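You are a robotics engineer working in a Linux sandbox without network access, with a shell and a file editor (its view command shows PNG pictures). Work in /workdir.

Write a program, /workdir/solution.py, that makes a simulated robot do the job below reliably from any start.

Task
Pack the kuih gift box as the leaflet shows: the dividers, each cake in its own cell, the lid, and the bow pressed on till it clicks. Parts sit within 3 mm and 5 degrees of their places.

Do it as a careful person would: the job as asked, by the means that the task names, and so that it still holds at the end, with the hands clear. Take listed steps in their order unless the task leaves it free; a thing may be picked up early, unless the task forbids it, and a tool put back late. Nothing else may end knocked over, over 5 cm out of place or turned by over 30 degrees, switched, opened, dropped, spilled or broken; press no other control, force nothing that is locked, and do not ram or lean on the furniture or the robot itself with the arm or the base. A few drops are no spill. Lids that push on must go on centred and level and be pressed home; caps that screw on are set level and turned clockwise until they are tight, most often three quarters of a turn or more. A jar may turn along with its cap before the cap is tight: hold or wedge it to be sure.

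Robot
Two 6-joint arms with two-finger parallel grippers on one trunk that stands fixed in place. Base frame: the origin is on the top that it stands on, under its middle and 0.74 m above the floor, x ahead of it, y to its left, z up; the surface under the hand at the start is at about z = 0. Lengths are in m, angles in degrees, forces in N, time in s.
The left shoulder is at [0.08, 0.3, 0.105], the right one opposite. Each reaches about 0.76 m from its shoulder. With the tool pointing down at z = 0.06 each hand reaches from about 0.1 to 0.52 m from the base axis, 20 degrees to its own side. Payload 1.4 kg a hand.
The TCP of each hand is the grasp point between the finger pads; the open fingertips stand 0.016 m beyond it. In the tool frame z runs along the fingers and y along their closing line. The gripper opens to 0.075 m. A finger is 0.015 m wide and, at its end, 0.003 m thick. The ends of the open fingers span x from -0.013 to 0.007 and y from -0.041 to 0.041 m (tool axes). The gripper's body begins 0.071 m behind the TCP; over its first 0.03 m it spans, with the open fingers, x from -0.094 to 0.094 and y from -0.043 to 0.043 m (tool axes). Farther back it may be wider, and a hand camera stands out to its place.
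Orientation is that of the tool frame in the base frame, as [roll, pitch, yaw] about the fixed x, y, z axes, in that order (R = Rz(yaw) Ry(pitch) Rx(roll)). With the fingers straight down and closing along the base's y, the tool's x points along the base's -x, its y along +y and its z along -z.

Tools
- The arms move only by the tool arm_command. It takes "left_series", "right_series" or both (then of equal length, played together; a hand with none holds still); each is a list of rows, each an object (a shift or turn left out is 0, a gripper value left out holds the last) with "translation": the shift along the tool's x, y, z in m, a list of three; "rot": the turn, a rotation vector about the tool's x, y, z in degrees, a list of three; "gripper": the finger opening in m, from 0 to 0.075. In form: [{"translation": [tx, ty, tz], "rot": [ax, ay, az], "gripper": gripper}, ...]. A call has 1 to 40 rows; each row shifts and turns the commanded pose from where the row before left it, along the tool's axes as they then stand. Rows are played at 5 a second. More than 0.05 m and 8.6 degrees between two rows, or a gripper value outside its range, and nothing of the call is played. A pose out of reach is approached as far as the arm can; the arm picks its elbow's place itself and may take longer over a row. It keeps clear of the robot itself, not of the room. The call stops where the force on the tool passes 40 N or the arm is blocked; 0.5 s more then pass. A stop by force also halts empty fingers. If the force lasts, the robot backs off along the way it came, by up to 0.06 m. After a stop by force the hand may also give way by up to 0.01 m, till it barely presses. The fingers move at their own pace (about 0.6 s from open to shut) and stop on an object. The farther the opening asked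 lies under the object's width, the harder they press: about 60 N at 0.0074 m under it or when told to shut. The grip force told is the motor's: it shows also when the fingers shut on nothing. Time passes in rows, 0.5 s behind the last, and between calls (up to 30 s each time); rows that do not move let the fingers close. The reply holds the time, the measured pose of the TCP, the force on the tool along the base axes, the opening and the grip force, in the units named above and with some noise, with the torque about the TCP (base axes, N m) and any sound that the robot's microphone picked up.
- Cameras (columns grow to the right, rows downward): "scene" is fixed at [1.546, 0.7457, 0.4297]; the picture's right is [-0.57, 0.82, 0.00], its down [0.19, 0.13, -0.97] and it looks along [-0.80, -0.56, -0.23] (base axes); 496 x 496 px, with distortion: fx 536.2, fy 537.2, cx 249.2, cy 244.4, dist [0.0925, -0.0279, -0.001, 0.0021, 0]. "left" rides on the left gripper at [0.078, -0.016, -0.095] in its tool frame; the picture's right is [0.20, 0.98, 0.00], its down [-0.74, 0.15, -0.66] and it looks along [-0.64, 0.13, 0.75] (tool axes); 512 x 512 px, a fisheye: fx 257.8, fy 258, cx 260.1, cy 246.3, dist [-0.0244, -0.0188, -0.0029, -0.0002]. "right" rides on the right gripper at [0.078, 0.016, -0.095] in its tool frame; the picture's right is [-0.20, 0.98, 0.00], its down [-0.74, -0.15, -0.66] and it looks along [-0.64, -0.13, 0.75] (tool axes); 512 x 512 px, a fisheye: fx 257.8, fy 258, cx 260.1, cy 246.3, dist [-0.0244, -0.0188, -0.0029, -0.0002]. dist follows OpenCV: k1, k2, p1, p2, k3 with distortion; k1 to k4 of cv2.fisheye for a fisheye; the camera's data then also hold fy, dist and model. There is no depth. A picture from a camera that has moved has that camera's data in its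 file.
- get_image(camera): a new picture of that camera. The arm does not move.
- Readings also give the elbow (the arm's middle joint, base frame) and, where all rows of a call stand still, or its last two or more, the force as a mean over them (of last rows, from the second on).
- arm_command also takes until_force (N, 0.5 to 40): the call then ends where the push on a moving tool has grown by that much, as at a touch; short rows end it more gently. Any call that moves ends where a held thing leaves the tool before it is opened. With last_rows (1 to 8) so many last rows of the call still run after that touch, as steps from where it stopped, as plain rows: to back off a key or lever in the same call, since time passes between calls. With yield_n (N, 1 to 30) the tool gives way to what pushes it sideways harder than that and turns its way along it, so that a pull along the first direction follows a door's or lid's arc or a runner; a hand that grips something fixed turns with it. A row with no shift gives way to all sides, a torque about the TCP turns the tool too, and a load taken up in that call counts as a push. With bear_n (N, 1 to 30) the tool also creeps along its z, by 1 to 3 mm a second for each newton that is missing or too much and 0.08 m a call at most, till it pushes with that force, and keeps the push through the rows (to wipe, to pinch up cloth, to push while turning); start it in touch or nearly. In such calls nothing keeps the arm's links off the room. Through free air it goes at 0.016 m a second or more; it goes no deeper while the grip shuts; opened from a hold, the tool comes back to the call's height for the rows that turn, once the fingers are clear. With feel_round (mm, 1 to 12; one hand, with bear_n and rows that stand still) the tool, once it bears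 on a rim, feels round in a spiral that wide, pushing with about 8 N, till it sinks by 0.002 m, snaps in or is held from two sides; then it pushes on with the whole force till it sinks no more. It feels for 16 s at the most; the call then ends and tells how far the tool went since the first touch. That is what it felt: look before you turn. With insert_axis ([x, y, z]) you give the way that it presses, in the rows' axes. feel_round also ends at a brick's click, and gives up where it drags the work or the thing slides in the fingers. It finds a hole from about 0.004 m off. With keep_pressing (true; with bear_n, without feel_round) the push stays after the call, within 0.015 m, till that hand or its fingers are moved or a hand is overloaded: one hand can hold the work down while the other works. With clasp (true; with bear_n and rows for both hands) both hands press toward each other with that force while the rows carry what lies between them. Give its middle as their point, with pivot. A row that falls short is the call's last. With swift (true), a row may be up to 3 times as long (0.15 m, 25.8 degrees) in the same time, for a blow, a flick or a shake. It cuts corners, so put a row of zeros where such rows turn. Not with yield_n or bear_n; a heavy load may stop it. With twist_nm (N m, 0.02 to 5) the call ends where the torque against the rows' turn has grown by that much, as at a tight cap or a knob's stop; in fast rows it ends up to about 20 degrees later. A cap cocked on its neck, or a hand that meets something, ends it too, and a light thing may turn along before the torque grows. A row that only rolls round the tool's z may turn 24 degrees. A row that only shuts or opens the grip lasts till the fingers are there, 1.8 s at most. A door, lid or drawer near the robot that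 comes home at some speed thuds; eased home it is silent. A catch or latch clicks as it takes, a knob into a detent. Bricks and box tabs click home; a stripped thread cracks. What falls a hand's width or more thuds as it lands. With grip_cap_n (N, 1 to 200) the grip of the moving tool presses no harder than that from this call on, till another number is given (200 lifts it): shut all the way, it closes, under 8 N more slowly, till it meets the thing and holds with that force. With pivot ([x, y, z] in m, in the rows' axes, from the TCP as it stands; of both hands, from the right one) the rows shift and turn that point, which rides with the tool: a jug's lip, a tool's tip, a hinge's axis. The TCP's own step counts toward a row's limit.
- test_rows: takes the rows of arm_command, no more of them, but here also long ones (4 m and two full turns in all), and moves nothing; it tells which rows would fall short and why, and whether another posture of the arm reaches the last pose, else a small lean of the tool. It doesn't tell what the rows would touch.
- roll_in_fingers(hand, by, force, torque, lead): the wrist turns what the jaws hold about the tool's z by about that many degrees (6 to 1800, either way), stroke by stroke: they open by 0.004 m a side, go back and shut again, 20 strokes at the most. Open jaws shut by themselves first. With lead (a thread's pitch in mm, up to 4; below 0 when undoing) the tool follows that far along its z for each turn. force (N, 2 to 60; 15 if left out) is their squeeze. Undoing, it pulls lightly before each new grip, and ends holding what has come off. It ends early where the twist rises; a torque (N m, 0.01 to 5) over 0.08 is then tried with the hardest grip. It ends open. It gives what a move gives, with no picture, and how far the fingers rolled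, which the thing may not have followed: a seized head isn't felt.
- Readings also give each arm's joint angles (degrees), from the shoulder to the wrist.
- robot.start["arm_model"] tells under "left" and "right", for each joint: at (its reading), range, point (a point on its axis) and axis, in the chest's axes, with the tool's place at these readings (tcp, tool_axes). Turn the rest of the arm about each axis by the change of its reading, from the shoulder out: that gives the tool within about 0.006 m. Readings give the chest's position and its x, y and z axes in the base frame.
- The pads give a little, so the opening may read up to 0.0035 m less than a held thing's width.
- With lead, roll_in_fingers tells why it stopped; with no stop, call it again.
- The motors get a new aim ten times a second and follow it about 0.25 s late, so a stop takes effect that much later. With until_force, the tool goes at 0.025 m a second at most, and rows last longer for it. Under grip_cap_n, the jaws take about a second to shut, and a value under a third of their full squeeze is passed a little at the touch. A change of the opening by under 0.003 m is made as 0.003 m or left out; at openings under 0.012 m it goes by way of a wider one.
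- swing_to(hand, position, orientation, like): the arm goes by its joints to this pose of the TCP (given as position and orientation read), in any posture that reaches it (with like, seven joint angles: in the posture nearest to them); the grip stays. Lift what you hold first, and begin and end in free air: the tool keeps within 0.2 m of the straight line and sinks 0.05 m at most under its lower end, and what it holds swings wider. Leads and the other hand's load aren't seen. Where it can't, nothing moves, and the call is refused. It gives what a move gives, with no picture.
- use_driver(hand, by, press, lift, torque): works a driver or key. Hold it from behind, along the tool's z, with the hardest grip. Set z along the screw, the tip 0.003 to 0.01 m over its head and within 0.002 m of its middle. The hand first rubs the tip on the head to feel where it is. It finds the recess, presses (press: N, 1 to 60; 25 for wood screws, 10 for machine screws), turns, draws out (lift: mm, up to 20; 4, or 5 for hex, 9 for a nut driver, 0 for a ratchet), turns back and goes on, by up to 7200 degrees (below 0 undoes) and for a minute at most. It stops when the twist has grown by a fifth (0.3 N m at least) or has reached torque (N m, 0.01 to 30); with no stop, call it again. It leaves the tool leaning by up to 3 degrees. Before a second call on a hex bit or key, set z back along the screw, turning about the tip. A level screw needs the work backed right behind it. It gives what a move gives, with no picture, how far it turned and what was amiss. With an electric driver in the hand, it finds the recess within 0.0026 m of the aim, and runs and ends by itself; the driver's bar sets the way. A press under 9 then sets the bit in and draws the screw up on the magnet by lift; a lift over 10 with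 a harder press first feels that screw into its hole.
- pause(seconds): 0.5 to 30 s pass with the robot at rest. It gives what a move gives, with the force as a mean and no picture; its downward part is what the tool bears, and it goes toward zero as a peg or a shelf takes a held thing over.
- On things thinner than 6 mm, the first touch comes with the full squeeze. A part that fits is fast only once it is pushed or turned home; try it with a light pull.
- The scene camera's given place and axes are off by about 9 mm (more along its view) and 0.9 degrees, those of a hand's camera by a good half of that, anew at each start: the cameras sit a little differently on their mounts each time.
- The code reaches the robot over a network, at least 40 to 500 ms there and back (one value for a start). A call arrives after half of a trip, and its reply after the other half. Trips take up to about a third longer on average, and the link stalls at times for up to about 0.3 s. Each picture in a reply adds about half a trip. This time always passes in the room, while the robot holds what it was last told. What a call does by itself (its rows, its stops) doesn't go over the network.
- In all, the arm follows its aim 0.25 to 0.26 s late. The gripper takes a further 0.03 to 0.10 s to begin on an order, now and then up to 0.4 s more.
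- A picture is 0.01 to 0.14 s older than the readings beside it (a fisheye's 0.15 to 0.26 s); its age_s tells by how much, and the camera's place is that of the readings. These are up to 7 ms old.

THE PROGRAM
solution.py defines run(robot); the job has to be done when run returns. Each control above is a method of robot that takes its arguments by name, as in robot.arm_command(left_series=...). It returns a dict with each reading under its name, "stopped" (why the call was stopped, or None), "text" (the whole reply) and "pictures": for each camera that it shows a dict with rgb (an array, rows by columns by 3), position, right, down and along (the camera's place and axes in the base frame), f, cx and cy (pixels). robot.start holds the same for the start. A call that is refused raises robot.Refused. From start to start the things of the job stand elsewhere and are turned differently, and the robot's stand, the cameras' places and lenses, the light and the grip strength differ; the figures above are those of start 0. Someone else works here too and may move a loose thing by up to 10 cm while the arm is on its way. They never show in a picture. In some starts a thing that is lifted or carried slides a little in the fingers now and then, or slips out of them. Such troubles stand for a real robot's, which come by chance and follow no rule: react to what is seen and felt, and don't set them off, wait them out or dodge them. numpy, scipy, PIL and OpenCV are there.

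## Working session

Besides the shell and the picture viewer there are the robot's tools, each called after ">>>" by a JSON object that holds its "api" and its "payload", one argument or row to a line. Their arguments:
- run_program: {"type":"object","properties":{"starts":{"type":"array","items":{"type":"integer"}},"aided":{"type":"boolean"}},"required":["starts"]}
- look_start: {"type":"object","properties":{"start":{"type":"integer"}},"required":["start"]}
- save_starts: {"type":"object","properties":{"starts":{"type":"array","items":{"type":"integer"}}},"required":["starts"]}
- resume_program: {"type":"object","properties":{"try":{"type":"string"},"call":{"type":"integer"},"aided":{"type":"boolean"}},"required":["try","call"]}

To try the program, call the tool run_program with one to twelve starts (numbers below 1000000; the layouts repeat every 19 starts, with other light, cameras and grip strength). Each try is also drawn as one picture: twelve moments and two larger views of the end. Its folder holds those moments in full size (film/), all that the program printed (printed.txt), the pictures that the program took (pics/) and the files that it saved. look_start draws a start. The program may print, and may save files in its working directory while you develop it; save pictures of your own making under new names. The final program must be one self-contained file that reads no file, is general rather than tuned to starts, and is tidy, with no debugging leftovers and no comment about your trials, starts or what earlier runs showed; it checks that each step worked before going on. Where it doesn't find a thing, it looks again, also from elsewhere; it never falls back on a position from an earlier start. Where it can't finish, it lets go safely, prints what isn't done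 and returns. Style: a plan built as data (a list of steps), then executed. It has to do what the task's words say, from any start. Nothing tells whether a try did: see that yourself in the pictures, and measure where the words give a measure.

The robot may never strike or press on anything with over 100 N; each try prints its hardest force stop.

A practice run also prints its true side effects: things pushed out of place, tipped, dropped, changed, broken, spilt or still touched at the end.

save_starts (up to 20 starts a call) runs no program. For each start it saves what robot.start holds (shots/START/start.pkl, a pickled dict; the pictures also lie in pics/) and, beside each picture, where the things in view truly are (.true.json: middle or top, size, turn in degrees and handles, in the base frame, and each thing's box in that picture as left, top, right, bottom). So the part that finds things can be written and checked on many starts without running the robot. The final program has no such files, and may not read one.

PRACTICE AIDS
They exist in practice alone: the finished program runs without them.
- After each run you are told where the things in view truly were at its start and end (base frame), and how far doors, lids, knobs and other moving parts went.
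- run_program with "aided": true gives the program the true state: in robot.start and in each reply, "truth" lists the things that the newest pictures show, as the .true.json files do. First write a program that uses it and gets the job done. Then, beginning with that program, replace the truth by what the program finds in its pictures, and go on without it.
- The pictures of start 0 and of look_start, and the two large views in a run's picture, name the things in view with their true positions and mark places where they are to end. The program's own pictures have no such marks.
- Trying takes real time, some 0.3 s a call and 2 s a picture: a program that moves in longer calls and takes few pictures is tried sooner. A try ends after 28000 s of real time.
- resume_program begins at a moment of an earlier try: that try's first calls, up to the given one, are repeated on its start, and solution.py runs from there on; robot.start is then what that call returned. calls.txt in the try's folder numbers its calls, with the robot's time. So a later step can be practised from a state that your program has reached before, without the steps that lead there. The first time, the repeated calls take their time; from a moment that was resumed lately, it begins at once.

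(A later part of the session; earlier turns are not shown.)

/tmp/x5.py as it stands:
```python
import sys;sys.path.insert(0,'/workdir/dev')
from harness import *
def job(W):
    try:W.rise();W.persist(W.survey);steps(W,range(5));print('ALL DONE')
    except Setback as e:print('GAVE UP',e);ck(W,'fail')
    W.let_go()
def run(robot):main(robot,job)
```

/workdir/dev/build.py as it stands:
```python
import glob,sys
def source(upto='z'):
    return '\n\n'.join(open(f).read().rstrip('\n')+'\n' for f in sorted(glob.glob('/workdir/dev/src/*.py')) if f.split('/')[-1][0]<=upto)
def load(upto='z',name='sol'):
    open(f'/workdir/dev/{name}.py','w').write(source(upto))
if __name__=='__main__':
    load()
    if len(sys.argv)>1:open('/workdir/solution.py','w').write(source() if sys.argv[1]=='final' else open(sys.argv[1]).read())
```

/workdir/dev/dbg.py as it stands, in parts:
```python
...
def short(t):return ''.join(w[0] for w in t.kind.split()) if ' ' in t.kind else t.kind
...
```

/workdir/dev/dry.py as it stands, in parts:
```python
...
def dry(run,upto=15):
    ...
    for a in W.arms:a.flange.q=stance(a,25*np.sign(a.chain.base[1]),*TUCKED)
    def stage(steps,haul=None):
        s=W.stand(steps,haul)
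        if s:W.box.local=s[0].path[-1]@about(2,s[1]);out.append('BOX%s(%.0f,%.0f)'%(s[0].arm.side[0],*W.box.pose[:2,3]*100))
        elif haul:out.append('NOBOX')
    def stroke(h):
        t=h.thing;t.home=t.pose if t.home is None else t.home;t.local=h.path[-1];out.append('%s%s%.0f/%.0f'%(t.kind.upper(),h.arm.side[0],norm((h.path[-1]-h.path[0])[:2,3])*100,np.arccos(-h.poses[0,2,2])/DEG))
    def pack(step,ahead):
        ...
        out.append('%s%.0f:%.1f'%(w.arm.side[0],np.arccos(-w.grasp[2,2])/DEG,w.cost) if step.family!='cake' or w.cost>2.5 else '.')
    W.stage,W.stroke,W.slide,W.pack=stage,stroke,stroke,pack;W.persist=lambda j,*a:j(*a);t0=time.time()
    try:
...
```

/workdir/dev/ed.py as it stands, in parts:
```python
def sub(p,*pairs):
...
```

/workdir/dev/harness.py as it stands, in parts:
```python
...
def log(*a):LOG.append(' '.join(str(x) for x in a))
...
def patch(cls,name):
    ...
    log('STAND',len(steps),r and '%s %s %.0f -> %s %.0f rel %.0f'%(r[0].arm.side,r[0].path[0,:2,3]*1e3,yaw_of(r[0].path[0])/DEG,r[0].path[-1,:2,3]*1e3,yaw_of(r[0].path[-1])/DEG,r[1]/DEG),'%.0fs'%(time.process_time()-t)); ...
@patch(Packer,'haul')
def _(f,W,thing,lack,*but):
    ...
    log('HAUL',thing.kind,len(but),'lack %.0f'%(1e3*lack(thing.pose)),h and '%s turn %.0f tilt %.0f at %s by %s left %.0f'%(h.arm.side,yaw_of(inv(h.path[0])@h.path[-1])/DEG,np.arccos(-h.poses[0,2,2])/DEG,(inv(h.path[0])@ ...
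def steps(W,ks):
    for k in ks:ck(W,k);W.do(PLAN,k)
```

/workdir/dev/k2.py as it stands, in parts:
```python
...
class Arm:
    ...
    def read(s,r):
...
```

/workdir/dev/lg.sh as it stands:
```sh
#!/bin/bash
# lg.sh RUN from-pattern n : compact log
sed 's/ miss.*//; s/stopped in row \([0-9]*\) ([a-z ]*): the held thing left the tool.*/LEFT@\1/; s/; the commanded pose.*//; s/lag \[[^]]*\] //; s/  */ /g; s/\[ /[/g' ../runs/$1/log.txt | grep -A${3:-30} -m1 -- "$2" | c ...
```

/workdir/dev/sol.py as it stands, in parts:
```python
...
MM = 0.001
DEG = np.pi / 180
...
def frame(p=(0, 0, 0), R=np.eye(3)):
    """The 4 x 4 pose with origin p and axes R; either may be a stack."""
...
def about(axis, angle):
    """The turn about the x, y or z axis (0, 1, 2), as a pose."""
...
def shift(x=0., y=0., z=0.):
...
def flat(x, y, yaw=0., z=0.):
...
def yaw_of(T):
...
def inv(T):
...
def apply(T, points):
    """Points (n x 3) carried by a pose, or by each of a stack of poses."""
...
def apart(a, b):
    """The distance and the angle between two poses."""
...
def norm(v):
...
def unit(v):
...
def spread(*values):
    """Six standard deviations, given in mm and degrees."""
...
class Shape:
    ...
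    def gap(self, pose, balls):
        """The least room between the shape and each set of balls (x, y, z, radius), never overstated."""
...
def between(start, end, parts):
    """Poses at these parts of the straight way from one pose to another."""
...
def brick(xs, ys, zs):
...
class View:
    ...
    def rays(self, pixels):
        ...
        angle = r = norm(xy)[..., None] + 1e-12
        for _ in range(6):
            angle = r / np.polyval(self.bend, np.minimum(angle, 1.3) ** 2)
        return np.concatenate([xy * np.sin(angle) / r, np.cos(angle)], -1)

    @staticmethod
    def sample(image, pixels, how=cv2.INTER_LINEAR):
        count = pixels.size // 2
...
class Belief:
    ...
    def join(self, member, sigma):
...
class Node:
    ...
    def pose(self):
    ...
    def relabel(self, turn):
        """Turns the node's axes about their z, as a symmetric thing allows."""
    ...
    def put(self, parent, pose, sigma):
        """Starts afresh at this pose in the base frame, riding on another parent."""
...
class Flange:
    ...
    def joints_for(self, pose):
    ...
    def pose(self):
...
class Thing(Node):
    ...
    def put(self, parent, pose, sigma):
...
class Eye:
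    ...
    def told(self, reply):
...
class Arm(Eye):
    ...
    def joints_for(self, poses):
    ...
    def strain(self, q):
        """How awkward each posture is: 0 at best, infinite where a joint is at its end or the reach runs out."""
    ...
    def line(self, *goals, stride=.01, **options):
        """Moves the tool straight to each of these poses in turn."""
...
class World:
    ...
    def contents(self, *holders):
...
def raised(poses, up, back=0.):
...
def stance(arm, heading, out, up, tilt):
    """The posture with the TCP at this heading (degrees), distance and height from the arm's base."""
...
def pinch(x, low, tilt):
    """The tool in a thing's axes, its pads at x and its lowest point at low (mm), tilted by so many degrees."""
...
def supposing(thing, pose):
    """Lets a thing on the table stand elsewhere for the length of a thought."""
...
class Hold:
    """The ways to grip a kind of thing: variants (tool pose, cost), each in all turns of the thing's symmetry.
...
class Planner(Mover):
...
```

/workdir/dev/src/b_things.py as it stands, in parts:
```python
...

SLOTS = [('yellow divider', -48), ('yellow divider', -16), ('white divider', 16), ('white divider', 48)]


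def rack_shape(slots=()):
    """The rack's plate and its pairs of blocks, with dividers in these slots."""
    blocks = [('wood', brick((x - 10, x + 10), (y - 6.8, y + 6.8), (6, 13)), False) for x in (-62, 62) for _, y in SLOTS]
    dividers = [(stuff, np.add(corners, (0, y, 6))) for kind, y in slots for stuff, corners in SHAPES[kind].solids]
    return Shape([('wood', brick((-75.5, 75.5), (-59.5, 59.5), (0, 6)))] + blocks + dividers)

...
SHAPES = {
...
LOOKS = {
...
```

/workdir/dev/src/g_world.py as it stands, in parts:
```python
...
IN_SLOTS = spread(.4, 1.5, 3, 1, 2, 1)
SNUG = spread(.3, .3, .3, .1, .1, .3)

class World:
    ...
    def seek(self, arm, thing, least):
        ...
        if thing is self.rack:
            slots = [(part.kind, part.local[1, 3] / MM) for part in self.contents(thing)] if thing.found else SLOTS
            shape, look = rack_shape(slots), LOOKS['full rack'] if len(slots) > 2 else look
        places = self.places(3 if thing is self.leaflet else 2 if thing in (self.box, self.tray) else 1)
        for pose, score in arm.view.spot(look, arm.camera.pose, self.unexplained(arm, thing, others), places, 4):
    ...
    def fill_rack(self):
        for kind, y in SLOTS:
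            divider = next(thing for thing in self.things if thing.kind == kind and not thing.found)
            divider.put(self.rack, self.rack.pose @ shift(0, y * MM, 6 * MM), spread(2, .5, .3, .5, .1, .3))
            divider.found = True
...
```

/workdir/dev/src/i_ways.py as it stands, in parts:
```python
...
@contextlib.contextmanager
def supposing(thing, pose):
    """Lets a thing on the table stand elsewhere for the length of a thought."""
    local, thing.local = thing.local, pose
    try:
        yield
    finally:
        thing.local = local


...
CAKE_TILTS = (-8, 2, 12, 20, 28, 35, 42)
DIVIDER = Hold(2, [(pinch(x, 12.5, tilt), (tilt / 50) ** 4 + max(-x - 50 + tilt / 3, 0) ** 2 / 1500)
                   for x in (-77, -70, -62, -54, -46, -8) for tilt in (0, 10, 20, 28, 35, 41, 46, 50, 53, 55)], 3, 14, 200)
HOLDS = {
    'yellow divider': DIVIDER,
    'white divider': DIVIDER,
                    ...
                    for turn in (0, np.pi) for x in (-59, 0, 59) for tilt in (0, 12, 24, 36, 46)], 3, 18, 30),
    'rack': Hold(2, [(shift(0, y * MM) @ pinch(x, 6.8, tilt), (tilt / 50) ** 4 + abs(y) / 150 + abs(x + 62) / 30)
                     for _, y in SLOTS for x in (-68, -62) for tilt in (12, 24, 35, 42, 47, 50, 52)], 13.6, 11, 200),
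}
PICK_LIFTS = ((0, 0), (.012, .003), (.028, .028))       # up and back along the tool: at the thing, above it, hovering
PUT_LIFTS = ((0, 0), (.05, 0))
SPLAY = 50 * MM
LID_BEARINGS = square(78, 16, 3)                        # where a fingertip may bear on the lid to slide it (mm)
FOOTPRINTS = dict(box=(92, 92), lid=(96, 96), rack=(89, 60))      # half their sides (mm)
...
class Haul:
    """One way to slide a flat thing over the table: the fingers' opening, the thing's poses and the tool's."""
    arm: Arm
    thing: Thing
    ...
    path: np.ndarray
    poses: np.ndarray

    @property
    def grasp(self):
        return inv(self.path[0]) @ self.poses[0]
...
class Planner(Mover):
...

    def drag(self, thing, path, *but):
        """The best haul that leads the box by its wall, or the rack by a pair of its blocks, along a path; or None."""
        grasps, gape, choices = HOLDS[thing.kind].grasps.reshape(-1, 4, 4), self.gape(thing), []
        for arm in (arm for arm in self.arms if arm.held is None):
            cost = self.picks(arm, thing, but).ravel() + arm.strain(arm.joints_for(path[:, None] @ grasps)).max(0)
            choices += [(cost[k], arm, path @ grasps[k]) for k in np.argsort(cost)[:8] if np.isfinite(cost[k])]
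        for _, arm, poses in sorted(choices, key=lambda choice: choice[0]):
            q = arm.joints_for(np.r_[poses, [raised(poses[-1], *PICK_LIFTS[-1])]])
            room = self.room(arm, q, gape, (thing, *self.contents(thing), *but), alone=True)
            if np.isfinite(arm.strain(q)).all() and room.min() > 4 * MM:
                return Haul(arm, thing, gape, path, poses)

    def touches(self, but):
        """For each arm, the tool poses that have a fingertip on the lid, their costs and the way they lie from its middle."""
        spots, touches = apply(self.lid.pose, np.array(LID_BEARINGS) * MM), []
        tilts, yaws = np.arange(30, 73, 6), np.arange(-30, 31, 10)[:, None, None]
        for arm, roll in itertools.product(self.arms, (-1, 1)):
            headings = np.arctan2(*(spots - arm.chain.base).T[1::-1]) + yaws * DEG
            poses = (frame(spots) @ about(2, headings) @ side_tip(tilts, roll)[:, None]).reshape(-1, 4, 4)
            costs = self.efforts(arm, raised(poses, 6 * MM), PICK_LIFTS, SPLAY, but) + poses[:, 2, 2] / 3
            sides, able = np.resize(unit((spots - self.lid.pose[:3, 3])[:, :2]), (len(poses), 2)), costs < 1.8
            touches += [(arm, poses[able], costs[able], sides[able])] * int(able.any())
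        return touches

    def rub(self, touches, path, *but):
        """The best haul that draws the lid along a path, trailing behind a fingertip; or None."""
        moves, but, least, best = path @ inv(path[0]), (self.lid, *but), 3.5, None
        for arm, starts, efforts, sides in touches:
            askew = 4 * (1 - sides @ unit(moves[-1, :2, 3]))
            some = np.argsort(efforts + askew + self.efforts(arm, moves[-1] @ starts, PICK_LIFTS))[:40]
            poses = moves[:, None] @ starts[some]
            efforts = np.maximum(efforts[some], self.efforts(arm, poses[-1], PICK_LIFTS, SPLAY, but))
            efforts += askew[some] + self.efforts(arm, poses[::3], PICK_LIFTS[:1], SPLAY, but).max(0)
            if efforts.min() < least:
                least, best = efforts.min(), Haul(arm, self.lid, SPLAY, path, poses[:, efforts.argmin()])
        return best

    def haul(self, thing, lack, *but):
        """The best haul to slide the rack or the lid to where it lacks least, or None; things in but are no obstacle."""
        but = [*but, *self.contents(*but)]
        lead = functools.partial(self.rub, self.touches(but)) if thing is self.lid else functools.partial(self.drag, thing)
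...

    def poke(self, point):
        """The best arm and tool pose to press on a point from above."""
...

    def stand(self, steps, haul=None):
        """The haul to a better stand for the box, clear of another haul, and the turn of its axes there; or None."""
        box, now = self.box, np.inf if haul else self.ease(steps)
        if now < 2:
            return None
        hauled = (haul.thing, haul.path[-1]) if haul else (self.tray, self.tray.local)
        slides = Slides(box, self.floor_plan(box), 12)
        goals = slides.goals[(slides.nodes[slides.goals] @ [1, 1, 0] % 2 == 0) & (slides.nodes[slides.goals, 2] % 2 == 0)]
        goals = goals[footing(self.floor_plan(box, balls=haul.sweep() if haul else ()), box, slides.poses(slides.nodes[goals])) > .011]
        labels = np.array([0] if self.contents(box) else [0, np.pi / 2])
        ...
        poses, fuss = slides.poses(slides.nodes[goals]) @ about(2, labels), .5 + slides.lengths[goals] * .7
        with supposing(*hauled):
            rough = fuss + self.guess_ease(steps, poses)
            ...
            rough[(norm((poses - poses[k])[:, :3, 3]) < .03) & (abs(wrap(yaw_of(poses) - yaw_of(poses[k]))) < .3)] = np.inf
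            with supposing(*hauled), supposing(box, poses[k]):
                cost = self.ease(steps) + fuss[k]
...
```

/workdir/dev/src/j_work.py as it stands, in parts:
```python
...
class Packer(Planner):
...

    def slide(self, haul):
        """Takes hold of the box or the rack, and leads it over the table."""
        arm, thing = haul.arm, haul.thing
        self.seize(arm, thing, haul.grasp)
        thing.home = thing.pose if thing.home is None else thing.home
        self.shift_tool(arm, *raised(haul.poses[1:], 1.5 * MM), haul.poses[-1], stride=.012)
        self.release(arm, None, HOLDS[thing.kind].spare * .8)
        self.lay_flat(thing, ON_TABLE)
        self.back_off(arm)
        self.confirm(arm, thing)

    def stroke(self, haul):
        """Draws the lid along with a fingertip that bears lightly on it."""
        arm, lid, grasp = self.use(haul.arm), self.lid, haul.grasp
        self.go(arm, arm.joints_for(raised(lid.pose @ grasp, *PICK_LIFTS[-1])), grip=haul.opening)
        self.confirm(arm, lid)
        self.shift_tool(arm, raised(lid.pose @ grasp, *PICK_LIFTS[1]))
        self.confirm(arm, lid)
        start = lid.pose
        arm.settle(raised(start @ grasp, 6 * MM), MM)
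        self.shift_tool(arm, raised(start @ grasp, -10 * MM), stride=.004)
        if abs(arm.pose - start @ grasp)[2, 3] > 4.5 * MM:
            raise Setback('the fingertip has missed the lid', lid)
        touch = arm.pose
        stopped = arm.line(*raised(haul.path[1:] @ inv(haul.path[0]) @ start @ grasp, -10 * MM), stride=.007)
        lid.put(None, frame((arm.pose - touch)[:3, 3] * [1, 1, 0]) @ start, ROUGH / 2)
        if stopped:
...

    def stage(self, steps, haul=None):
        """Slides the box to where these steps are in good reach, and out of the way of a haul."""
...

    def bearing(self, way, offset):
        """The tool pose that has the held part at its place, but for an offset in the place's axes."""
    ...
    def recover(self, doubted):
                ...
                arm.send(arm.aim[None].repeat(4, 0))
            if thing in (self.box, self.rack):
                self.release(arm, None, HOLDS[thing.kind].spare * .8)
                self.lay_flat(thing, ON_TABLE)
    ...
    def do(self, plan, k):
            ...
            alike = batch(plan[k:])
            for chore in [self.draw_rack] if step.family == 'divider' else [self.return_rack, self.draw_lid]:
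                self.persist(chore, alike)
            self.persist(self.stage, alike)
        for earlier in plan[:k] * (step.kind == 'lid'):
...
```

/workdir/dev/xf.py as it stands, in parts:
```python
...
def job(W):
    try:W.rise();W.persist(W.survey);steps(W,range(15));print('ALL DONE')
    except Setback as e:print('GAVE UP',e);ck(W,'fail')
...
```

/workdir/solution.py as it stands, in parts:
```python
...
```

View /workdir/dev/v.png

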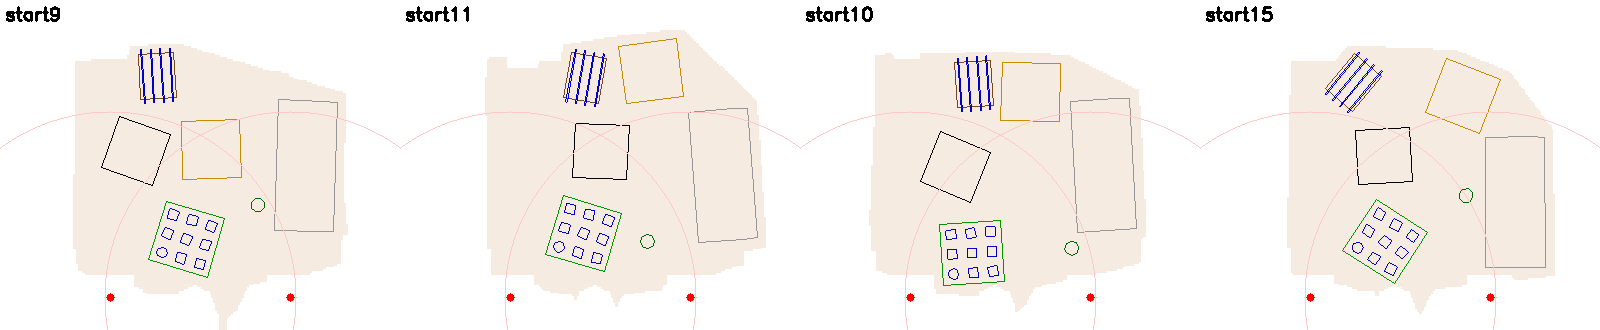

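```bash
cd /workdir/dev; cat > rk3.py <<'E'
from why import *
TIP=Hold(2,[(pinch(x,low,t),(t/55)**4+(low-14)/20+(-78-x)/20) for x in (-84,-78) for low in (14,18) for t in (35,42,48,53,57,60)],3,14,200)
for run in open('all.txt').read().split():
    W=get(run,0)
    for a in W.arms:a.flange.q=stance(a,25*np.sign(a.chain.base[1]),*TUCKED)
    if norm(W.rack.pose[:2,3])<.6:continue
    out=[]
    for t in W.contents(W.rack):
        a=W.arms[0];c=TIP.costs+W.efforts(a,t.pose@TIP.grasps,PICK_LIFTS,.017,(t,W.rack,W.box));k=np.unravel_index(c.argmin(),c.shape);g=TIP.grasps[k]
        s='%.1f/%.0f'%(c.min(),np.arccos(-g[2,2])/DEG)
        for d in (0,.03,.055):
            with supposing(t,t.local@shift(np.sign(g[0,3])*d)):
                p=W.picks(a,t,(W.box,));tl=np.arccos(-DIVIDER.grasps[...,2,2])/DEG;p=np.where(tl<47,p,np.inf);s+=' %.1f'%p.min()
        out.append(s)
    print(run[4:].ljust(8),' | '.join(o.ljust(19) for o in out))
E
python3 rk3.py
```

```text
start0   1.0/48 2.8 1.4 1.0  | 1.2/53 inf 1.9 1.2  | 1.1/48 inf 1.6 1.1  | 1.4/53 inf 2.4 1.4 
start3   1.0/48 2.5 1.4 1.0  | 0.8/48 1.8 1.1 0.8  | 0.9/48 2.1 1.2 0.8  | 0.8/48 1.6 1.1 0.7 
start4   1.0/48 2.7 1.4 1.0  | 0.9/48 2.5 1.4 1.0  | 0.9/48 2.5 1.4 1.0  | 1.0/48 2.7 1.4 1.0 
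start5   0.6/42 1.2 0.8 0.6  | 0.7/42 1.5 1.0 0.7  | 0.6/42 1.3 0.9 0.7  | 0.8/48 1.8 1.1 0.8 
start6   0.4/35 0.8 0.5 0.4  | 0.5/35 0.9 0.6 0.5  | 0.4/35 0.8 0.6 0.5  | 0.6/42 1.1 0.7 0.5 
start7   0.2/35 0.2 0.2 0.1  | 0.2/35 0.2 0.2 0.1  | 0.2/35 0.2 0.2 0.1  | 0.2/35 0.2 0.2 0.2 
start8   0.2/35 0.2 0.2 0.1  | 0.2/35 0.2 0.2 0.2  | 0.2/35 0.2 0.2 0.2  | 0.3/35 0.2 0.2 0.2 
start9   1.5/53 inf 2.5 1.5  | 2.7/57 inf inf 2.5  | 2.1/57 inf inf 1.8  | inf/35 inf inf inf 
start10  1.0/48 2.6 1.4 1.1  | 1.8/53 inf inf 1.7  | 1.3/53 inf 2.0 1.2  | 3.0/57 inf inf inf 
start11  1.3/53 inf 2.1 1.3  | 1.8/53 inf inf 1.7  | 1.5/53 inf 2.4 1.4  | 2.3/57 inf inf 2.1 
start12  0.7/42 1.5 1.0 0.7  | 0.9/48 2.1 1.2 0.9  | 0.8/48 1.7 1.1 0.8  | 1.0/48 2.7 1.4 1.0 
start13  0.9/48 2.5 1.3 1.0  | 0.8/48 2.0 1.1 0.8  | 0.9/48 2.1 1.2 0.9  | 0.8/48 1.8 1.1 0.8 
start14  0.4/35 0.6 0.5 0.4  | 0.5/35 0.9 0.7 0.5  | 0.4/35 0.7 0.5 0.4  | 0.6/42 1.1 0.8 0.7 
start15  inf/35 inf inf inf  | 1.4/53 inf 2.4 1.5  | 2.5/57 inf inf 2.6  | 1.0/48 2.7 1.5 1.1 
start17  1.0/48 inf 1.5 1.1  | 0.7/42 1.5 1.0 0.8  | 0.9/48 2.0 1.2 0.9  | 0.6/42 1.2 0.8 0.7 
start18  0.3/35 0.2 0.2 0.1  | 0.3/35 0.2 0.2 0.2  | 0.3/35 0.2 0.2 0.2  | 0.3/35 0.3 0.2 0.2 
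```

```bash
cd /workdir/dev; cat > /tmp/p.py <<'E'
from ed import sub
sub('src/b_things.py',
'''def rack_shape(slots=()):
    """The rack's plate and its pairs of blocks, with dividers in these slots."""
    blocks = [('wood', brick((x - 10, x + 10), (y - 6.8, y + 6.8), (6, 13)), False) for x in (-62, 62) for _, y in SLOTS]
    dividers = [(stuff, np.add(corners, (0, y, 6))) for kind, y in slots for stuff, corners in SHAPES[kind].solids]
''','''def rack_shape(load=()):
    """The rack's plate and its pairs of blocks, with a load of dividers: (kind, pose)."""
    blocks = [('wood', brick((x - 10, x + 10), (y - 6.8, y + 6.8), (6, 13)), False)
              for x in (-62, 62) for y in (-48, -16, 16, 48)]
    dividers = [(SHAPES[kind].solids[0][0], apply(pose, SHAPES[kind].corners[0]) / MM) for kind, pose in load]
''',
"SLOTS = [('yellow divider', -48), ('yellow divider', -16), ('white divider', 16), ('white divider', 48)]\n",
"""SLOTS = [(tint + ' divider', shift(0, y * MM, 6 * MM))
         for tint, y in (('yellow', -48), ('yellow', -16), ('white', 16), ('white', 48))]
""")
sub('src/g_world.py',
'''            slots = [(part.kind, part.local[1, 3] / MM) for part in self.contents(thing)] if thing.found else SLOTS
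            shape, look = rack_shape(slots), LOOKS['full rack'] if len(slots) > 2 else look
''','''            load = [(part.kind, part.local) for part in self.contents(thing)] if thing.found else SLOTS
            shape, look = rack_shape(load), LOOKS['full rack'] if len(load) > 2 else look
''',
"for kind, y in SLOTS:","for kind, slot in SLOTS:",
"self.rack.pose @ shift(0, y * MM, 6 * MM), spread(2, .5, .3, .5, .1, .3))","self.rack.pose @ slot, IN_RACK)",
"SNUG = spread","IN_RACK = spread(2, .5, .3, .5, .1, .3)\nSNUG = spread")
s=open('src/i_ways.py').read()
a,b=s.index('    def drag(self'),s.index('    def poke(')
s=s[:a]+'''    def drag(self, thing, path, *but):
        """The best haul that leads a thing along a path in a grip, or None; things in but are no obstacle."""
        grasps, gape, choices = HOLDS[thing.kind].grasps.reshape(-1, 4, 4), self.gape(thing), []
        for arm in (arm for arm in self.arms if arm.held is None):
            cost = self.picks(arm, thing, but).ravel() + arm.strain(arm.joints_for(path[:, None] @ grasps)).max(0)
            choices += [(cost[k], arm, path @ grasps[k]) for k in np.argsort(cost)[:8] if np.isfinite(cost[k])]
        for _, arm, poses in sorted(choices, key=lambda choice: choice[0]):
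            q = arm.joints_for(np.r_[poses, [raised(poses[-1], *PICK_LIFTS[-1])]])
            room = self.room(arm, q, gape, (thing, thing.parent, *self.contents(thing, thing.parent or thing), *but), alone=True)
            if np.isfinite(arm.strain(q)).all() and room.min() > (6 * MM if thing is self.box else MM):
                return Haul(arm, thing, gape, path, poses, {thing: path[-1]})

    def beyond(self, points, reach):
        """How far past a reach each point lies from the arm that is nearer to it."""
        return np.maximum(np.min([norm((points - arm.chain.base)[..., :2]) for arm in self.arms], 0) - reach, 0)

    def too_far(self, dividers):
        """How much nearer a divider at each pose has to come for an easy grip; told by where the wrist would be."""
        return self.beyond(apply(dividers, [(-.205, 0, 0), (.205, 0, 0)]), .472).min(-1)

    def swing(self, but):
        """The rack's pose that has its dividers best in reach; it stays so near its place that it may be left there."""
        rack, plan = self.rack, self.floor_plan(self.rack, *but)
        aside, turn = np.array(brick(np.linspace(-.03, .03, 7), np.linspace(-22, 22, 9) * DEG, [0])).T[:2]
        poses = np.r_[[rack.pose], (rack.pose if rack.home is None else rack.home) @ flat(0, aside, turn)]
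        worst = self.too_far(poses[:, None] @ np.array([divider.local for divider in self.contents(rack)])).max(-1)
        fuss = np.array([apart(rack.pose, pose) @ [.1, .02] for pose in poses]) + .006 * (np.arange(len(poses)) > 0)
        rooms = footing(plan, rack, poses)
        return poses[np.where(rooms >= min(rooms[0], 4 * MM), np.maximum(worst - DRAW + .015, 0) + fuss, np.inf).argmin()]

    def tugs(self, *but):
        """The hauls that bring far dividers within reach: each is drawn along its slot, and the first swings the rack."""
        rack, hauls, after = self.rack, [], {}
        goal = self.swing(but) if self.contents(rack) else None
        for divider in sorted(self.contents(rack), key=lambda divider: self.too_far(divider.pose)):
            with supposing(after):
                start = goal @ divider.local
                ends = start @ shift(np.array([-1, 1]) * min(self.too_far(start) + .01, DRAW) - divider.local[0, 3])
                end = ends[self.too_far(ends).argmin() if self.too_far(start) else 0]
                if self.too_far(start) < .02 or self.too_far(end) > self.too_far(start) - .012:
                    end = start
                if apart(divider.pose, end) @ [1, .1] > .01:
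                    parts = np.linspace(0, 1, 6)
                    path = np.r_[between(rack.pose, goal, parts) @ divider.local, between(start, end, parts[1:])]
                    haul = self.drag(divider, path, *but)
                    if haul:
                        haul.after = {rack: goal, divider: inv(goal) @ end}
                        hauls, after = hauls + [haul], after | haul.after
        return hauls

    def touches(self, but):
        """For each arm, the tool poses that have a fingertip on the lid, their costs and the way they lie from its middle."""
        spots, touches = apply(self.lid.pose, np.array(LID_BEARINGS) * MM), []
        tilts, yaws = np.arange(30, 73, 6), np.arange(-30, 31, 10)[:, None, None]
        for arm, roll in itertools.product(self.arms, (-1, 1)):
            headings = np.arctan2(*(spots - arm.chain.base).T[1::-1]) + yaws * DEG
            poses = (frame(spots) @ about(2, headings) @ side_tip(tilts, roll)[:, None]).reshape(-1, 4, 4)
            costs = self.efforts(arm, raised(poses, 6 * MM), PICK_LIFTS, SPLAY, but) + poses[:, 2, 2] / 3
            sides, able = np.resize(unit((spots - self.lid.pose[:3, 3])[:, :2]), (len(poses), 2)), costs < 1.8
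            touches += [(arm, poses[able], costs[able], sides[able])] * int(able.any())
        return touches

    def rub(self, touches, path, *but):
        """The best haul that draws the lid along a path, trailing behind a fingertip; or None."""
        moves, but, least, best = path @ inv(path[0]), (self.lid, *but), 3.5, None
        for arm, starts, efforts, sides in touches:
            askew = 4 * (1 - sides @ unit(moves[-1, :2, 3]))
            some = np.argsort(efforts + askew + self.efforts(arm, moves[-1] @ starts, PICK_LIFTS))[:40]
            poses = moves[:, None] @ starts[some]
            efforts = np.maximum(efforts[some], self.efforts(arm, poses[-1], PICK_LIFTS, SPLAY, but))
            efforts += askew[some] + self.efforts(arm, poses[::3], PICK_LIFTS[:1], SPLAY, but).max(0)
            if efforts.min() < least:
                least, best = efforts.min(), Haul(arm, self.lid, SPLAY, path, poses[:, efforts.argmin()], {self.lid: path[-1]})
        return best

    def lid_lack(self, poses):
        """How much nearer the lid has to come for an easy grip on its stud."""
        return self.beyond(poses[..., :3, 3], .6)

    def lid_haul(self, *but):
        """The best haul that brings the lid within reach or nearer to it, or None; things in but are no obstacle."""
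        but = [*but, *self.contents(*but)]
        slides, touches = Slides(self.lid, self.floor_plan(self.lid, *but)), self.touches(but)
        goals = slides.poses(slides.nodes[slides.goals])
        costs = self.lid_lack(goals) + .1 * slides.lengths[slides.goals]
        for _ in range(40):
            k = costs.argmin()
            if costs[k] > self.lid_lack(self.lid.pose) - .01:
                return None
            haul = self.rub(touches, slides.path(slides.goals[k]), *but)
            if haul:
                return haul
            costs[norm((goals - goals[k])[:, :3, 3]) < .02] = np.inf

'''+s[b:]
open('src/i_ways.py','w').write(s)
sub('src/i_ways.py',
'''def supposing(thing, pose):
    """Lets a thing on the table stand elsewhere for the length of a thought."""
    local, thing.local = thing.local, pose
    try:
        yield
    finally:
        thing.local = local
''','''def supposing(places):
    """Lets things stand elsewhere, each on what it stands on now, for the length of a thought."""
    known = {thing: thing.local for thing in places}
    try:
        for thing in places:
            thing.local = places[thing]
        yield
    finally:
        for thing in places:
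            thing.local = known[thing]
''',
'''DIVIDER = Hold(2, [(pinch(x, 12.5, tilt), (tilt / 50) ** 4 + max(-x - 50 + tilt / 3, 0) ** 2 / 1500)
                   for x in (-77, -70, -62, -54, -46, -8) for tilt in (0, 10, 20, 28, 35, 41, 46, 50, 53, 55)], 3, 14, 200)
''','''DIVIDER = Hold(2, [(pinch(x, 12.5, tilt), (tilt / 50) ** 4 + max(-x - 50 + tilt / 3, 0) ** 2 / 1500)
                   for x in (-77, -70, -62, -54, -46, -8) for tilt in (0, 10, 20, 28, 35, 41, 46, 50, 53, 55)]
               + [(pinch(-83, 12.5, tilt), (tilt / 50) ** 4 + .5) for tilt in (46, 50, 53, 56, 59)], 3, 14, 200)
''',
'''    'rack': Hold(2, [(shift(0, y * MM) @ pinch(x, 6.8, tilt), (tilt / 50) ** 4 + abs(y) / 150 + abs(x + 62) / 30)
                     for _, y in SLOTS for x in (-68, -62) for tilt in (12, 24, 35, 42, 47, 50, 52)], 13.6, 11, 200),
''','',
"SPLAY = 50 * MM\n","DRAW = 55 * MM                                          # how far a divider may be drawn out and still stand in its slot\nSPLAY = 50 * MM\n",
'''    """One way to slide a flat thing over the table: the fingers' opening, the thing's poses and the tool's."""
''','''    """One way to slide a thing: the fingers' opening, the thing's poses, the tool's, and where things stand after it."""
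''',
'''    poses: np.ndarray

    @property''','''    poses: np.ndarray
    after: dict

    @property''',
'''    def stand(self, steps, haul=None):
        """The haul to a better stand for the box, clear of another haul, and the turn of its axes there; or None."""
        box, now = self.box, np.inf if haul else self.ease(steps)
        if now < 2:
            return None
        hauled = (haul.thing, haul.path[-1]) if haul else (self.tray, self.tray.local)
''','''    def stand(self, steps, hauls=()):
        """The haul to a better stand for the box, clear of other hauls, and the turn of its axes there; or None."""
        box, after = self.box, {thing: place for haul in hauls for thing, place in haul.after.items()}
        swept = np.concatenate([haul.sweep() for haul in hauls] + [[(0, 0, 9, 0)]])
        with supposing(after):
            now = self.ease(steps) if box.bulk.gap(box.pose, swept) > 5 * MM else np.inf
        if now < 2:
            return None
''',
"balls=haul.sweep() if haul else ()","balls=swept",
"with supposing(*hauled):","with supposing(after):",
"with supposing(*hauled), supposing(box, poses[k]):","with supposing(after | {box: poses[k]}):")
s=open('src/j_work.py').read()
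a,b=s.index('    def slide(self'),s.index('    def stroke(')
s=s[:a]+'''    def slide(self, haul):
        """Takes the box by its wall, and leads it over the table."""
        arm = haul.arm
        self.seize(arm, self.box, haul.grasp)
        self.shift_tool(arm, *raised(haul.poses[1:], 1.5 * MM), haul.poses[-1], stride=.012)
        self.release(arm, None, 14 * MM)
        self.lay_flat(self.box, ON_TABLE)
        self.back_off(arm)
        self.confirm(arm, self.box)

    def tug(self, haul):
        """Takes a divider by its tip, swings the rack with it and draws it along its slot."""
        arm, divider, rack = haul.arm, haul.thing, self.rack
        self.seize(arm, divider, haul.grasp)
        rack.home = rack.pose if rack.home is None else rack.home
        poses = haul.poses @ inv(haul.poses[0]) @ arm.pose
        arm.line(*poses[1:], stride=.006)
        arm.line(arm.pose)
        self.release(arm, None, 14 * MM)
        rack.local = divider.pose @ inv(haul.after[divider])
        self.lay_flat(rack, spread(6, 2, .3, .1, .1, 2))
        divider.put(rack, rack.pose @ haul.after[divider], IN_RACK * [3, 2, 1, 4, 1, 4])
        self.back_off(arm)
        self.confirm(arm, divider)

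'''+s[b:]
a,b=s.index('    def stage(self'),s.index('    def bearing(')
s=s[:a]+'''    def stage(self, steps, hauls=()):
        """Slides the box to where these steps are in good reach, and out of the way of these hauls."""
        stand = self.stand(steps, hauls)
        if stand:
            drag, turn = stand
            if (apart(drag.path[0], drag.path[-1]) > (.008, 2 * DEG)).any():
                self.slide(drag)
            self.box.relabel(turn)

    def draw_dividers(self, steps):
        """Brings far dividers within reach; the box makes way if need be."""
        self.stage(steps, self.tugs(self.box))
        for _ in range(5):
            hauls = self.tugs()
            if hauls:
                self.tug(hauls[0])

    def draw_lid(self, steps):
        """Brings a far lid within reach, stroke by stroke; the box makes way if need be."""
        for _ in range(4):
            if self.lid_lack(self.lid.pose) < .02:
                return
            haul, unhindered = self.lid_haul(), self.lid_haul(self.box)
            if unhindered and self.lid_lack(unhindered.path[-1]) < (self.lid_lack(haul.path[-1]) - .015 if haul else np.inf):
                self.stage(steps, [unhindered])
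                haul = self.lid_haul()
            if haul is None:
                return
            self.stroke(haul)

'''+s[b:]
s=s.replace('''            if thing in (self.box, self.rack):
                self.release(arm, None, HOLDS[thing.kind].spare * .8)''','''            if thing is self.box:
                self.release(arm, None, 14 * MM)''')
s=s.replace('''            for chore in [self.draw_rack] if step.family == 'divider' else [self.return_rack, self.draw_lid]:
                self.persist(chore, alike)
''','''            self.persist(self.draw_dividers if step.family == 'divider' else self.draw_lid, alike)
''')
open('src/j_work.py','w').write(s)
s=open('harness.py').read()
a,b=s.index("@patch(Packer,'haul')"),s.index('def steps(')
s=s[:a]+'''def told(h):return h and '%s %s turn %.0f tilt %.0f at %s by %s'%(dbg.short(h.thing),h.arm.side,yaw_of(inv(h.path[0])@h.path[-1])/DEG,np.arccos(-h.poses[0,2,2])/DEG,h.grasp[:2,3]*1e3,(h.path[-1]-h.path[0])[:2,3]*1e3)
@patch(Packer,'lid_haul')
def _(f,W,*but):
    h=f(W,*but);log('HAUL',len(but),'lack %.0f'%(1e3*W.lid_lack(W.lid.pose)),told(h));return h
@patch(Packer,'tugs')
def _(f,W,*but):
    hs=f(W,*but);log('TUGS',len(but),np.array([1e3*W.too_far(d.pose) for d in W.contents(W.rack)]),' | '.join(told(h) for h in hs));return hs
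'''+s[b:]
open('harness.py','w').write(s)
sub('dry.py',"def stage(steps,haul=None):","def stage(steps,haul=()):","        elif haul:out.append('NOBOX')\n","",
"t=h.thing;t.home=t.pose if t.home is None else t.home;t.local=h.path[-1];out.append('%s%s%.0f/%.0f'%(t.kind.upper(),",
"t=h.thing;r=W.rack;r.home=r.pose if r.home is None else r.home;turn=yaw_of(inv(h.path[0])@h.path[-1])/DEG\n        for x,p in h.after.items():x.local=p\n        out.append('%s%s%.0f/%.0f'%(t.kind[0].upper()+('(%.0f°)'%turn if abs(turn)>1 else ''),",
"W.stage,W.stroke,W.slide,W.pack","W.stage,W.stroke,W.tug,W.pack")
E
python3 - < /tmp/p.py; python3 build.py xf.py; time ./dall.sh
```

```text
start0 BOXr(43,-3) Y(-5°)l6/50 Yl6/50 Wl5/50 Wl6/50 l46:1.4 l41:1.4 l41:1.5 l41:1.7 Lr16/54 … … … r38:1.3 r20:0.8 9s
start1 l10:0.4 l20:0.4 l20:0.6 l20:0.6 … … … l32:1.0 l20:0.6 2s
start2 r0:0.6 r0:2.2 r10:0.6 r10:0.7 … … r35:2.7 . . r18:0.6 r20:0.6 2s
start3 BOXl(38,29) W(5°)l6/46 Wl5/46 Yl5/46 Yl6/46 l41:1.1 l41:1.1 l35:1.3 l41:1.3 Lr8/42 BOXl(30,16) … … … r44:2.0 r28:1.0 58s
start4 BOXl(44,-4) Wl5/50 Yl5/50 Wl5/50 Yl6/50 l41:1.4 l41:1.4 l41:1.4 l41:1.5 Lr15/54 … … … r38:1.4 r20:0.7 10s
start5 BOXl(41,22) Y(-5°)l4/46 Yl4/46 Wl4/46 Wl5/46 l41:1.1 l41:1.1 l35:1.2 l41:1.2 Lr8/54 BOXl(40,13) . . l8:2.9 … r35:3.1 . . r38:1.4 l20:0.8 47s
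start6 BOXr(53,-9) l50:2.2 l41:1.3 l41:1.5 l55:3.2 BOXl(31,22) Lr19/54 … … … r38:1.5 l35:1.3 39s
start7 l20:0.5 l20:0.5 l28:0.6 l28:0.6 Ll10/60 … … l20:2.6 . . l38:1.6 l28:0.9 2s
start8 l20:0.5 l20:0.5 l28:0.6 l28:0.6 … … … l25:0.7 l20:0.5 2s
start9 BOXl(40,29) Y(-11°)l6/53 Yl6/53 Wl5/53 Y(-11°)l1/46 Wl5/53 l46:2.8 l46:3.0 l46:1.7 l46:1.8 … … … l38:1.4 l35:1.2 22s
start10 BOXl(40,29) Y(-16°)l6/50 Yl5/46 Wl6/46 Wl6/46 l41:1.2 l41:1.2 l41:1.4 l41:1.4 Lr12/54 BOXl(43,11) … … … r38:1.3 r35:1.3 33s
start11 BOXl(47,-10) Y(-5°)l6/53 Yl6/53 Wl5/53 Wl5/53 l46:1.9 l46:1.7 l46:1.8 l46:2.1 BOXr(51,6) Lr17/66 … … … r38:1.6 l28:0.9 27s
start12 BOXl(36,24) Y(-11°)l5/46 Wl5/46 Yl5/46 Wl5/46 l41:1.1 l41:1.1 l41:1.5 l41:1.5 Lr8/54 … … … r44:1.8 l35:1.4 7s
start13 BOXl(40,29) W(5°)l5/46 Wl5/46 Yl5/46 Yl6/46 l41:1.1 l41:1.1 l41:1.3 l41:1.3 Lr20/60 BOXl(44,11) … … … r38:1.4 r35:1.2 42s
start14 BOXl(46,19) Wl5/46 l35:1.0 l35:1.2 l35:1.1 l41:1.2 Lr19/60 … … … r44:2.3 l35:1.3 20s
start15 BOXl(51,-2) W(22°)l5/50 Wl5/46 Yl5/46 Yl5/46 l46:1.7 l41:1.3 l41:1.4 l41:1.3 BOXr(43,-9) Lr9/48 … … … r38:1.3 r20:0.9 23s
start16 r20:0.7 r35:1.1 r20:0.7 r28:0.8 … … … r25:0.9 r20:0.7 2s
start17 Yl4/46 Yl6/50 l41:1.6 l41:1.6 l46:1.7 l46:1.9 Lr14/60 . . r35:3.2 … … r38:1.6 r35:1.2 2s
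start18 l20:0.4 l20:0.4 l28:0.7 l28:0.7 Ll9/54 … … … l38:1.4 l20:0.6 2s
real	3m1.130s
user	5m33.226s
sys	0m23.077s
```

```bash
cd /workdir/dev; sed 's/range(15)/range(4)/' xf.py > /tmp/x5.py; python3 build.py /tmp/x5.py
```

```text
(no output)
```

>>> {"api": "run_program", "payload": {
  "starts": [9],
  "aided": true
}}

```text
start 9: the program ran to its end; ended at 314 s after 201 calls; force stops 0; side effects: none; picture: runs/063_start9/film.png
truly, at the start (base frame, m): gift box middle [0.559, 0.216, 0.019], turned 70.0 degrees; yellow divider middle [0.794, 0.191, 0.017], turned -176.0 degrees; yellow divider middle [0.796, 0.16, 0.017], turned -176.0 degrees; white divider middle [0.798, 0.128, 0.017], turned -176.0 degrees; white divider middle [0.8, 0.096, 0.017], turned -176.0 degrees; yellow tapioca cake middle [0.256, 0.047, 0.018], turned 158.0 degrees; pink layer cake middle [0.338, 0.09, 0.018], turned 165.0 degrees; blue rice cake middle [0.193, 0.066, 0.018], turned 161.0 degrees; green rice cake middle [0.319, 0.027, 0.018], turned 168.0 degrees; red bean cake middle [0.212, 0.129, 0.017], turned 164.0 degrees; green rice cake middle [0.3, -0.036, 0.018], turned 160.0 degrees; blue rice cake middle [0.173, 0.003, 0.018], turned 167.0 degrees; pink layer cake middle [0.275, 0.11, 0.018], turned 163.0 degrees; yellow tapioca cake middle [0.236, -0.016, 0.018], turned 159.0 degrees; clear lid middle [0.558, -0.036, 0.016], turned -88.0 degrees; ribbon bow middle [0.369, -0.192, 0.018], turned 148.0 degrees
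truly, at the end (base frame, m): gift box middle [0.367, 0.287, 0.019], turned 114.0 degrees; yellow divider middle [0.354, 0.315, 0.017], turned -156.0 degrees; yellow divider middle [0.379, 0.259, 0.017], turned -156.0 degrees; white divider middle [0.394, 0.3, 0.017], turned 114.0 degrees; white divider middle [0.339, 0.274, 0.017], turned 114.0 degrees; yellow tapioca cake middle [0.256, 0.047, 0.018], turned 158.0 degrees; pink layer cake middle [0.338, 0.09, 0.018], turned 165.0 degrees; blue rice cake middle [0.193, 0.066, 0.018], turned 161.0 degrees; green rice cake middle [0.319, 0.027, 0.018], turned 168.0 degrees; red bean cake middle [0.212, 0.129, 0.017], turned 164.0 degrees; green rice cake middle [0.3, -0.036, 0.018], turned 160.0 degrees; blue rice cake middle [0.173, 0.003, 0.018], turned 167.0 degrees; pink layer cake middle [0.275, 0.11, 0.018], turned 163.0 degrees; yellow tapioca cake middle [0.236, -0.016, 0.018], turned 159.0 degrees; clear lid middle [0.558, -0.036, 0.016], turned -88.0 degrees; ribbon bow middle [0.369, -0.192, 0.018], turned 148.0 degrees
ALL DONE
real 323s cpu 41s looks 59 calls 201
```

```bash
cd /workdir/dev; grep -v '^ \|^look' ../runs/063_start9/log.txt | cut -c1-230; W=130 ./lg.sh 063_start9 'TUGS 0' 42
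```

```text
CK 0 22
TUGS 1 [62.5 84.5 72.7 98. ] yd left turn -11 tilt 53 at [89.  0.] by [-47.4  36.6] | yd left turn -0 tilt 50 at [88.9  0. ] by [-54.7   7. ] | wd left turn -0 tilt 50 at [88.9 -0. ] by [-54.7   7. ] | wd left turn -0 tilt 53 at [
STAND 4 left [546.8 214.2] 161 -> [354.8 286.2] -154 rel 0 4s
TUGS 0 [ 66.1  87.9  76.2 101.3] yd left turn -11 tilt 53 at [89. -0.] by [-47.4  36.6] | yd left turn 0 tilt 53 at [89.  0.] by [-54.7   7. ] | wd left turn 0 tilt 53 at [89.  0.] by [-54.7   7. ] | wd left turn 0 tilt 53 at [89.
TUGS 0 [10.6 67.5 65.3 72.3] yd left turn -0 tilt 53 at [89.  0.] by [-54.5   6.7] | wd left turn -0 tilt 53 at [89.  0.] by [-54.5   6.7] | wd left turn -0 tilt 53 at [89. -0.] by [-55.2   6.9]
TUGS 0 [12.5 69.2 15.5 74.3] yd left turn -6 tilt 46 at [88.7  0. ] by [3.5 7.5] | wd left turn 0 tilt 53 at [89. -0.] by [-53.5  12. ] | wd left turn 0 tilt 53 at [89.  0.] by [-54.5  12.4]
TUGS 0 [19.2 68.2 17.2 70.5] wd left turn -0 tilt 53 at [89.  0.] by [-53.9  10.1] | wd left turn -0 tilt 53 at [89.  0.] by [-55.   10.5]
TUGS 0 [17.5 14.9 16.3 69.6] wd left turn -0 tilt 53 at [89. -0.] by [-55.4  10.1]
STAND 4 None 0s
WAY yellow divider left 1.7 tilt 46 at [59.7 -0.  27.3]
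SITS yellow divider True [-0.  -0.2  0.5] 0.3 0.0
CK 1 124
WAY yellow divider left 1.8 tilt 50 at [51.9 -0.  26.9]
SITS yellow divider True [-0.  -0.6  1. ] 0.3 0.0
CK 2 149
WAY white divider left 1.9 tilt 46 at [59.7 -0.  27.3]
SITS white divider True [ 0.  -0.1  0.6] 0.3 0.1
CK 3 173
WAY white divider left 1.9 tilt 46 at [59.7 -0.  27.3]
SITS white divider True [0.  0.3 0. ] 0.2 -0.2
TUGS 0 [66.1 87.9 76.2 101.3] yd left turn -11 tilt 53 at [89. -0.] by [-47.4 36.6] | yd left turn 0 tilt 53 at [89. 0.] by [-54.7
 34 t64 l 12 p [676.4 183.6 77.2] F [-8.3 1.6 -0.5] w16.8 g0.1 
look 13 left yd:88/122/611/105 
 36 t67 l 6 p [697. 186.2 44.8] F [-6.7 0.4 0.8] w16.8 g0.1 
look 14 left yd:72/82/642/104 
 38 t68 l 4 p [701.8 185.4 33. ] F [-7.3 1.3 -0. ] w16.8 g0.1 
 39 t70 l 2 p [702.1 185.7 31.4] F [2.4 -1. 0.3] w1.8 g59.6 
 40 t75 l 22 p [656.1 237.7 30.7] F [3.1 -0.7 0.1] w1.8 g60.0 
 41 t75 l 1 p [655.7 237.8 31. ] F [9.1 -1.7 -0.9] w1.8 g60.0 
 42 t77 l 2 p [655.1 238. 29.6] F [-0.6 0. -0.7] w16.8 g0.1 
 43 t79 l 7 p [654.6 238.3 75.9] F [-0.4 0.2 -1. ] w16.8 g0.0 
look 15 left yd:85/156/833/104 
TUGS 0 [10.6 67.5 65.3 72.3] yd left turn -0 tilt 53 at [89. 0.] by [-54.5 6.7] | wd left turn -0 tilt 53 at [89. 0.] by [-54.5 6.
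 45 t80 l 4 p [680.9 202. 79.2] F [-8. 1.4 -1.4] w16.8 g0.1 
look 16 left yd:88/122/540/107 
 47 t83 l 6 p [702.1 199.5 44.3] F [-14.7 1.4 -1.1] w16.8 g0.0 
look 17 left yd:64/76/644/107 
 49 t85 l 4 p [707.9 197.9 32.7] F [-2.6 0.2 0.7] w16.8 g0.0 
 50 t86 l 2 p [708.8 197.7 32.2] F [-7.7 0.8 0.3] w2.1 g59.9 
 51 t89 l 13 p [656.4 204.2 31.4] F [3.6 -0.1 0.5] w2.1 g60.1 
 52 t90 l 1 p [656.3 203.4 31.3] F [-1.3 1.1 0.3] w2.1 g59.8 
 53 t91 l 2 p [656.5 203.4 31.9] F [2.3 -0.1 -0.1] w17.1 g0.1 
 54 t93 l 8 p [656.3 203.5 76.2] F [-7.2 0.4 -2.4] w17.1 g0.1 
look 18 left yd:87/160/896/106 
TUGS 0 [12.5 69.2 15.5 74.3] yd left turn -6 tilt 46 at [88.7 0. ] by [3.5 7.5] | wd left turn 0 tilt 53 at [89. -0.] by [-53.5 12
 56 t95 l 4 p [637.8 238.9 79.2] F [4. -0.6 -0.8] w17.1 g0.0 
look 19 left yd:77/154/616/105 
 58 t98 l 7 p [653.6 239. 47.5] F [-10.3 1.2 -0.8] w17.1 g0.0 
look 20 left yd:80/86/637/106 
 60 t100 l 4 p [655.9 235.4 33.7] F [-3.7 -0. 0.6] w17.1 g0.1 
 61 t101 l 3 p [658.5 235.9 32.9] F [-5.2 0.2 -0.8] w17.1 g0.0 
 62 t102 l 3 p [658.4 237.6 32.8] F [5.5 -1.1 -0.5] w17.1 g0.1 
 63 t103 l 3 p [656.3 237.5 32.6] F [0.9 -0.1 -0.3] w17.1 g0.0 
 64 t104 l 3 p [660.2 237.5 38.4] F [0.5 -0.2 -0.1] w17.1 g0.1 
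 65 t106 l 2 p [659.7 236.6 37.8] F [1.6 0.2 0.2] w1.5 g60.1 
 66 t108 l 7 p [663.8 251. 37.4] F [-3.5 0.2 -0.2] w1.5 g60.0 
 67 t108 l 1 p [663.8 251. 37.6] F [2.3 -0.9 1.2] w1.5 g60.0 
 68 t109 l 2 p [663.3 250.9 36.2] F [0.5 -0.4 0.3] w16.5 g0.0 
 69 t111 l 7 p [663.3 251.2 81.2] F [6.8 -0.4 0. ] w16.5 g0.1 
look 21 left yd:79/182/825/106 
TUGS 0 [19.2 68.2 17.2 70.5] wd left turn -0 tilt 53 at [89. 0.] by [-53.9 10.1] | wd left turn -0 tilt 53 at [89. 0.] by [-55. 10
 71 t113 l 4 p [682.5 175.2 75.1] F [-6.7 0.8 -0. ] w16.5 g0.1 
look 22 left wd:89/122/694/99 
```

```bash
cd /workdir/dev; cat > /tmp/p.py <<'E'
from ed import sub
sub('src/i_ways.py',"+ .006 * (np.arange(len(poses)) > 0)","+ .01 * (np.arange(len(poses)) > 0)")
sub('src/j_work.py',"""        for _ in range(5):
            hauls = self.tugs()
            if hauls:
                self.tug(hauls[0])
""","""        for _ in range(6):
            hauls = self.tugs()
            if not hauls:
                return
            self.tug(hauls[0])
""")
E
python3 - < /tmp/p.py; python3 build.py xf.py
```

```text
(no output)
```

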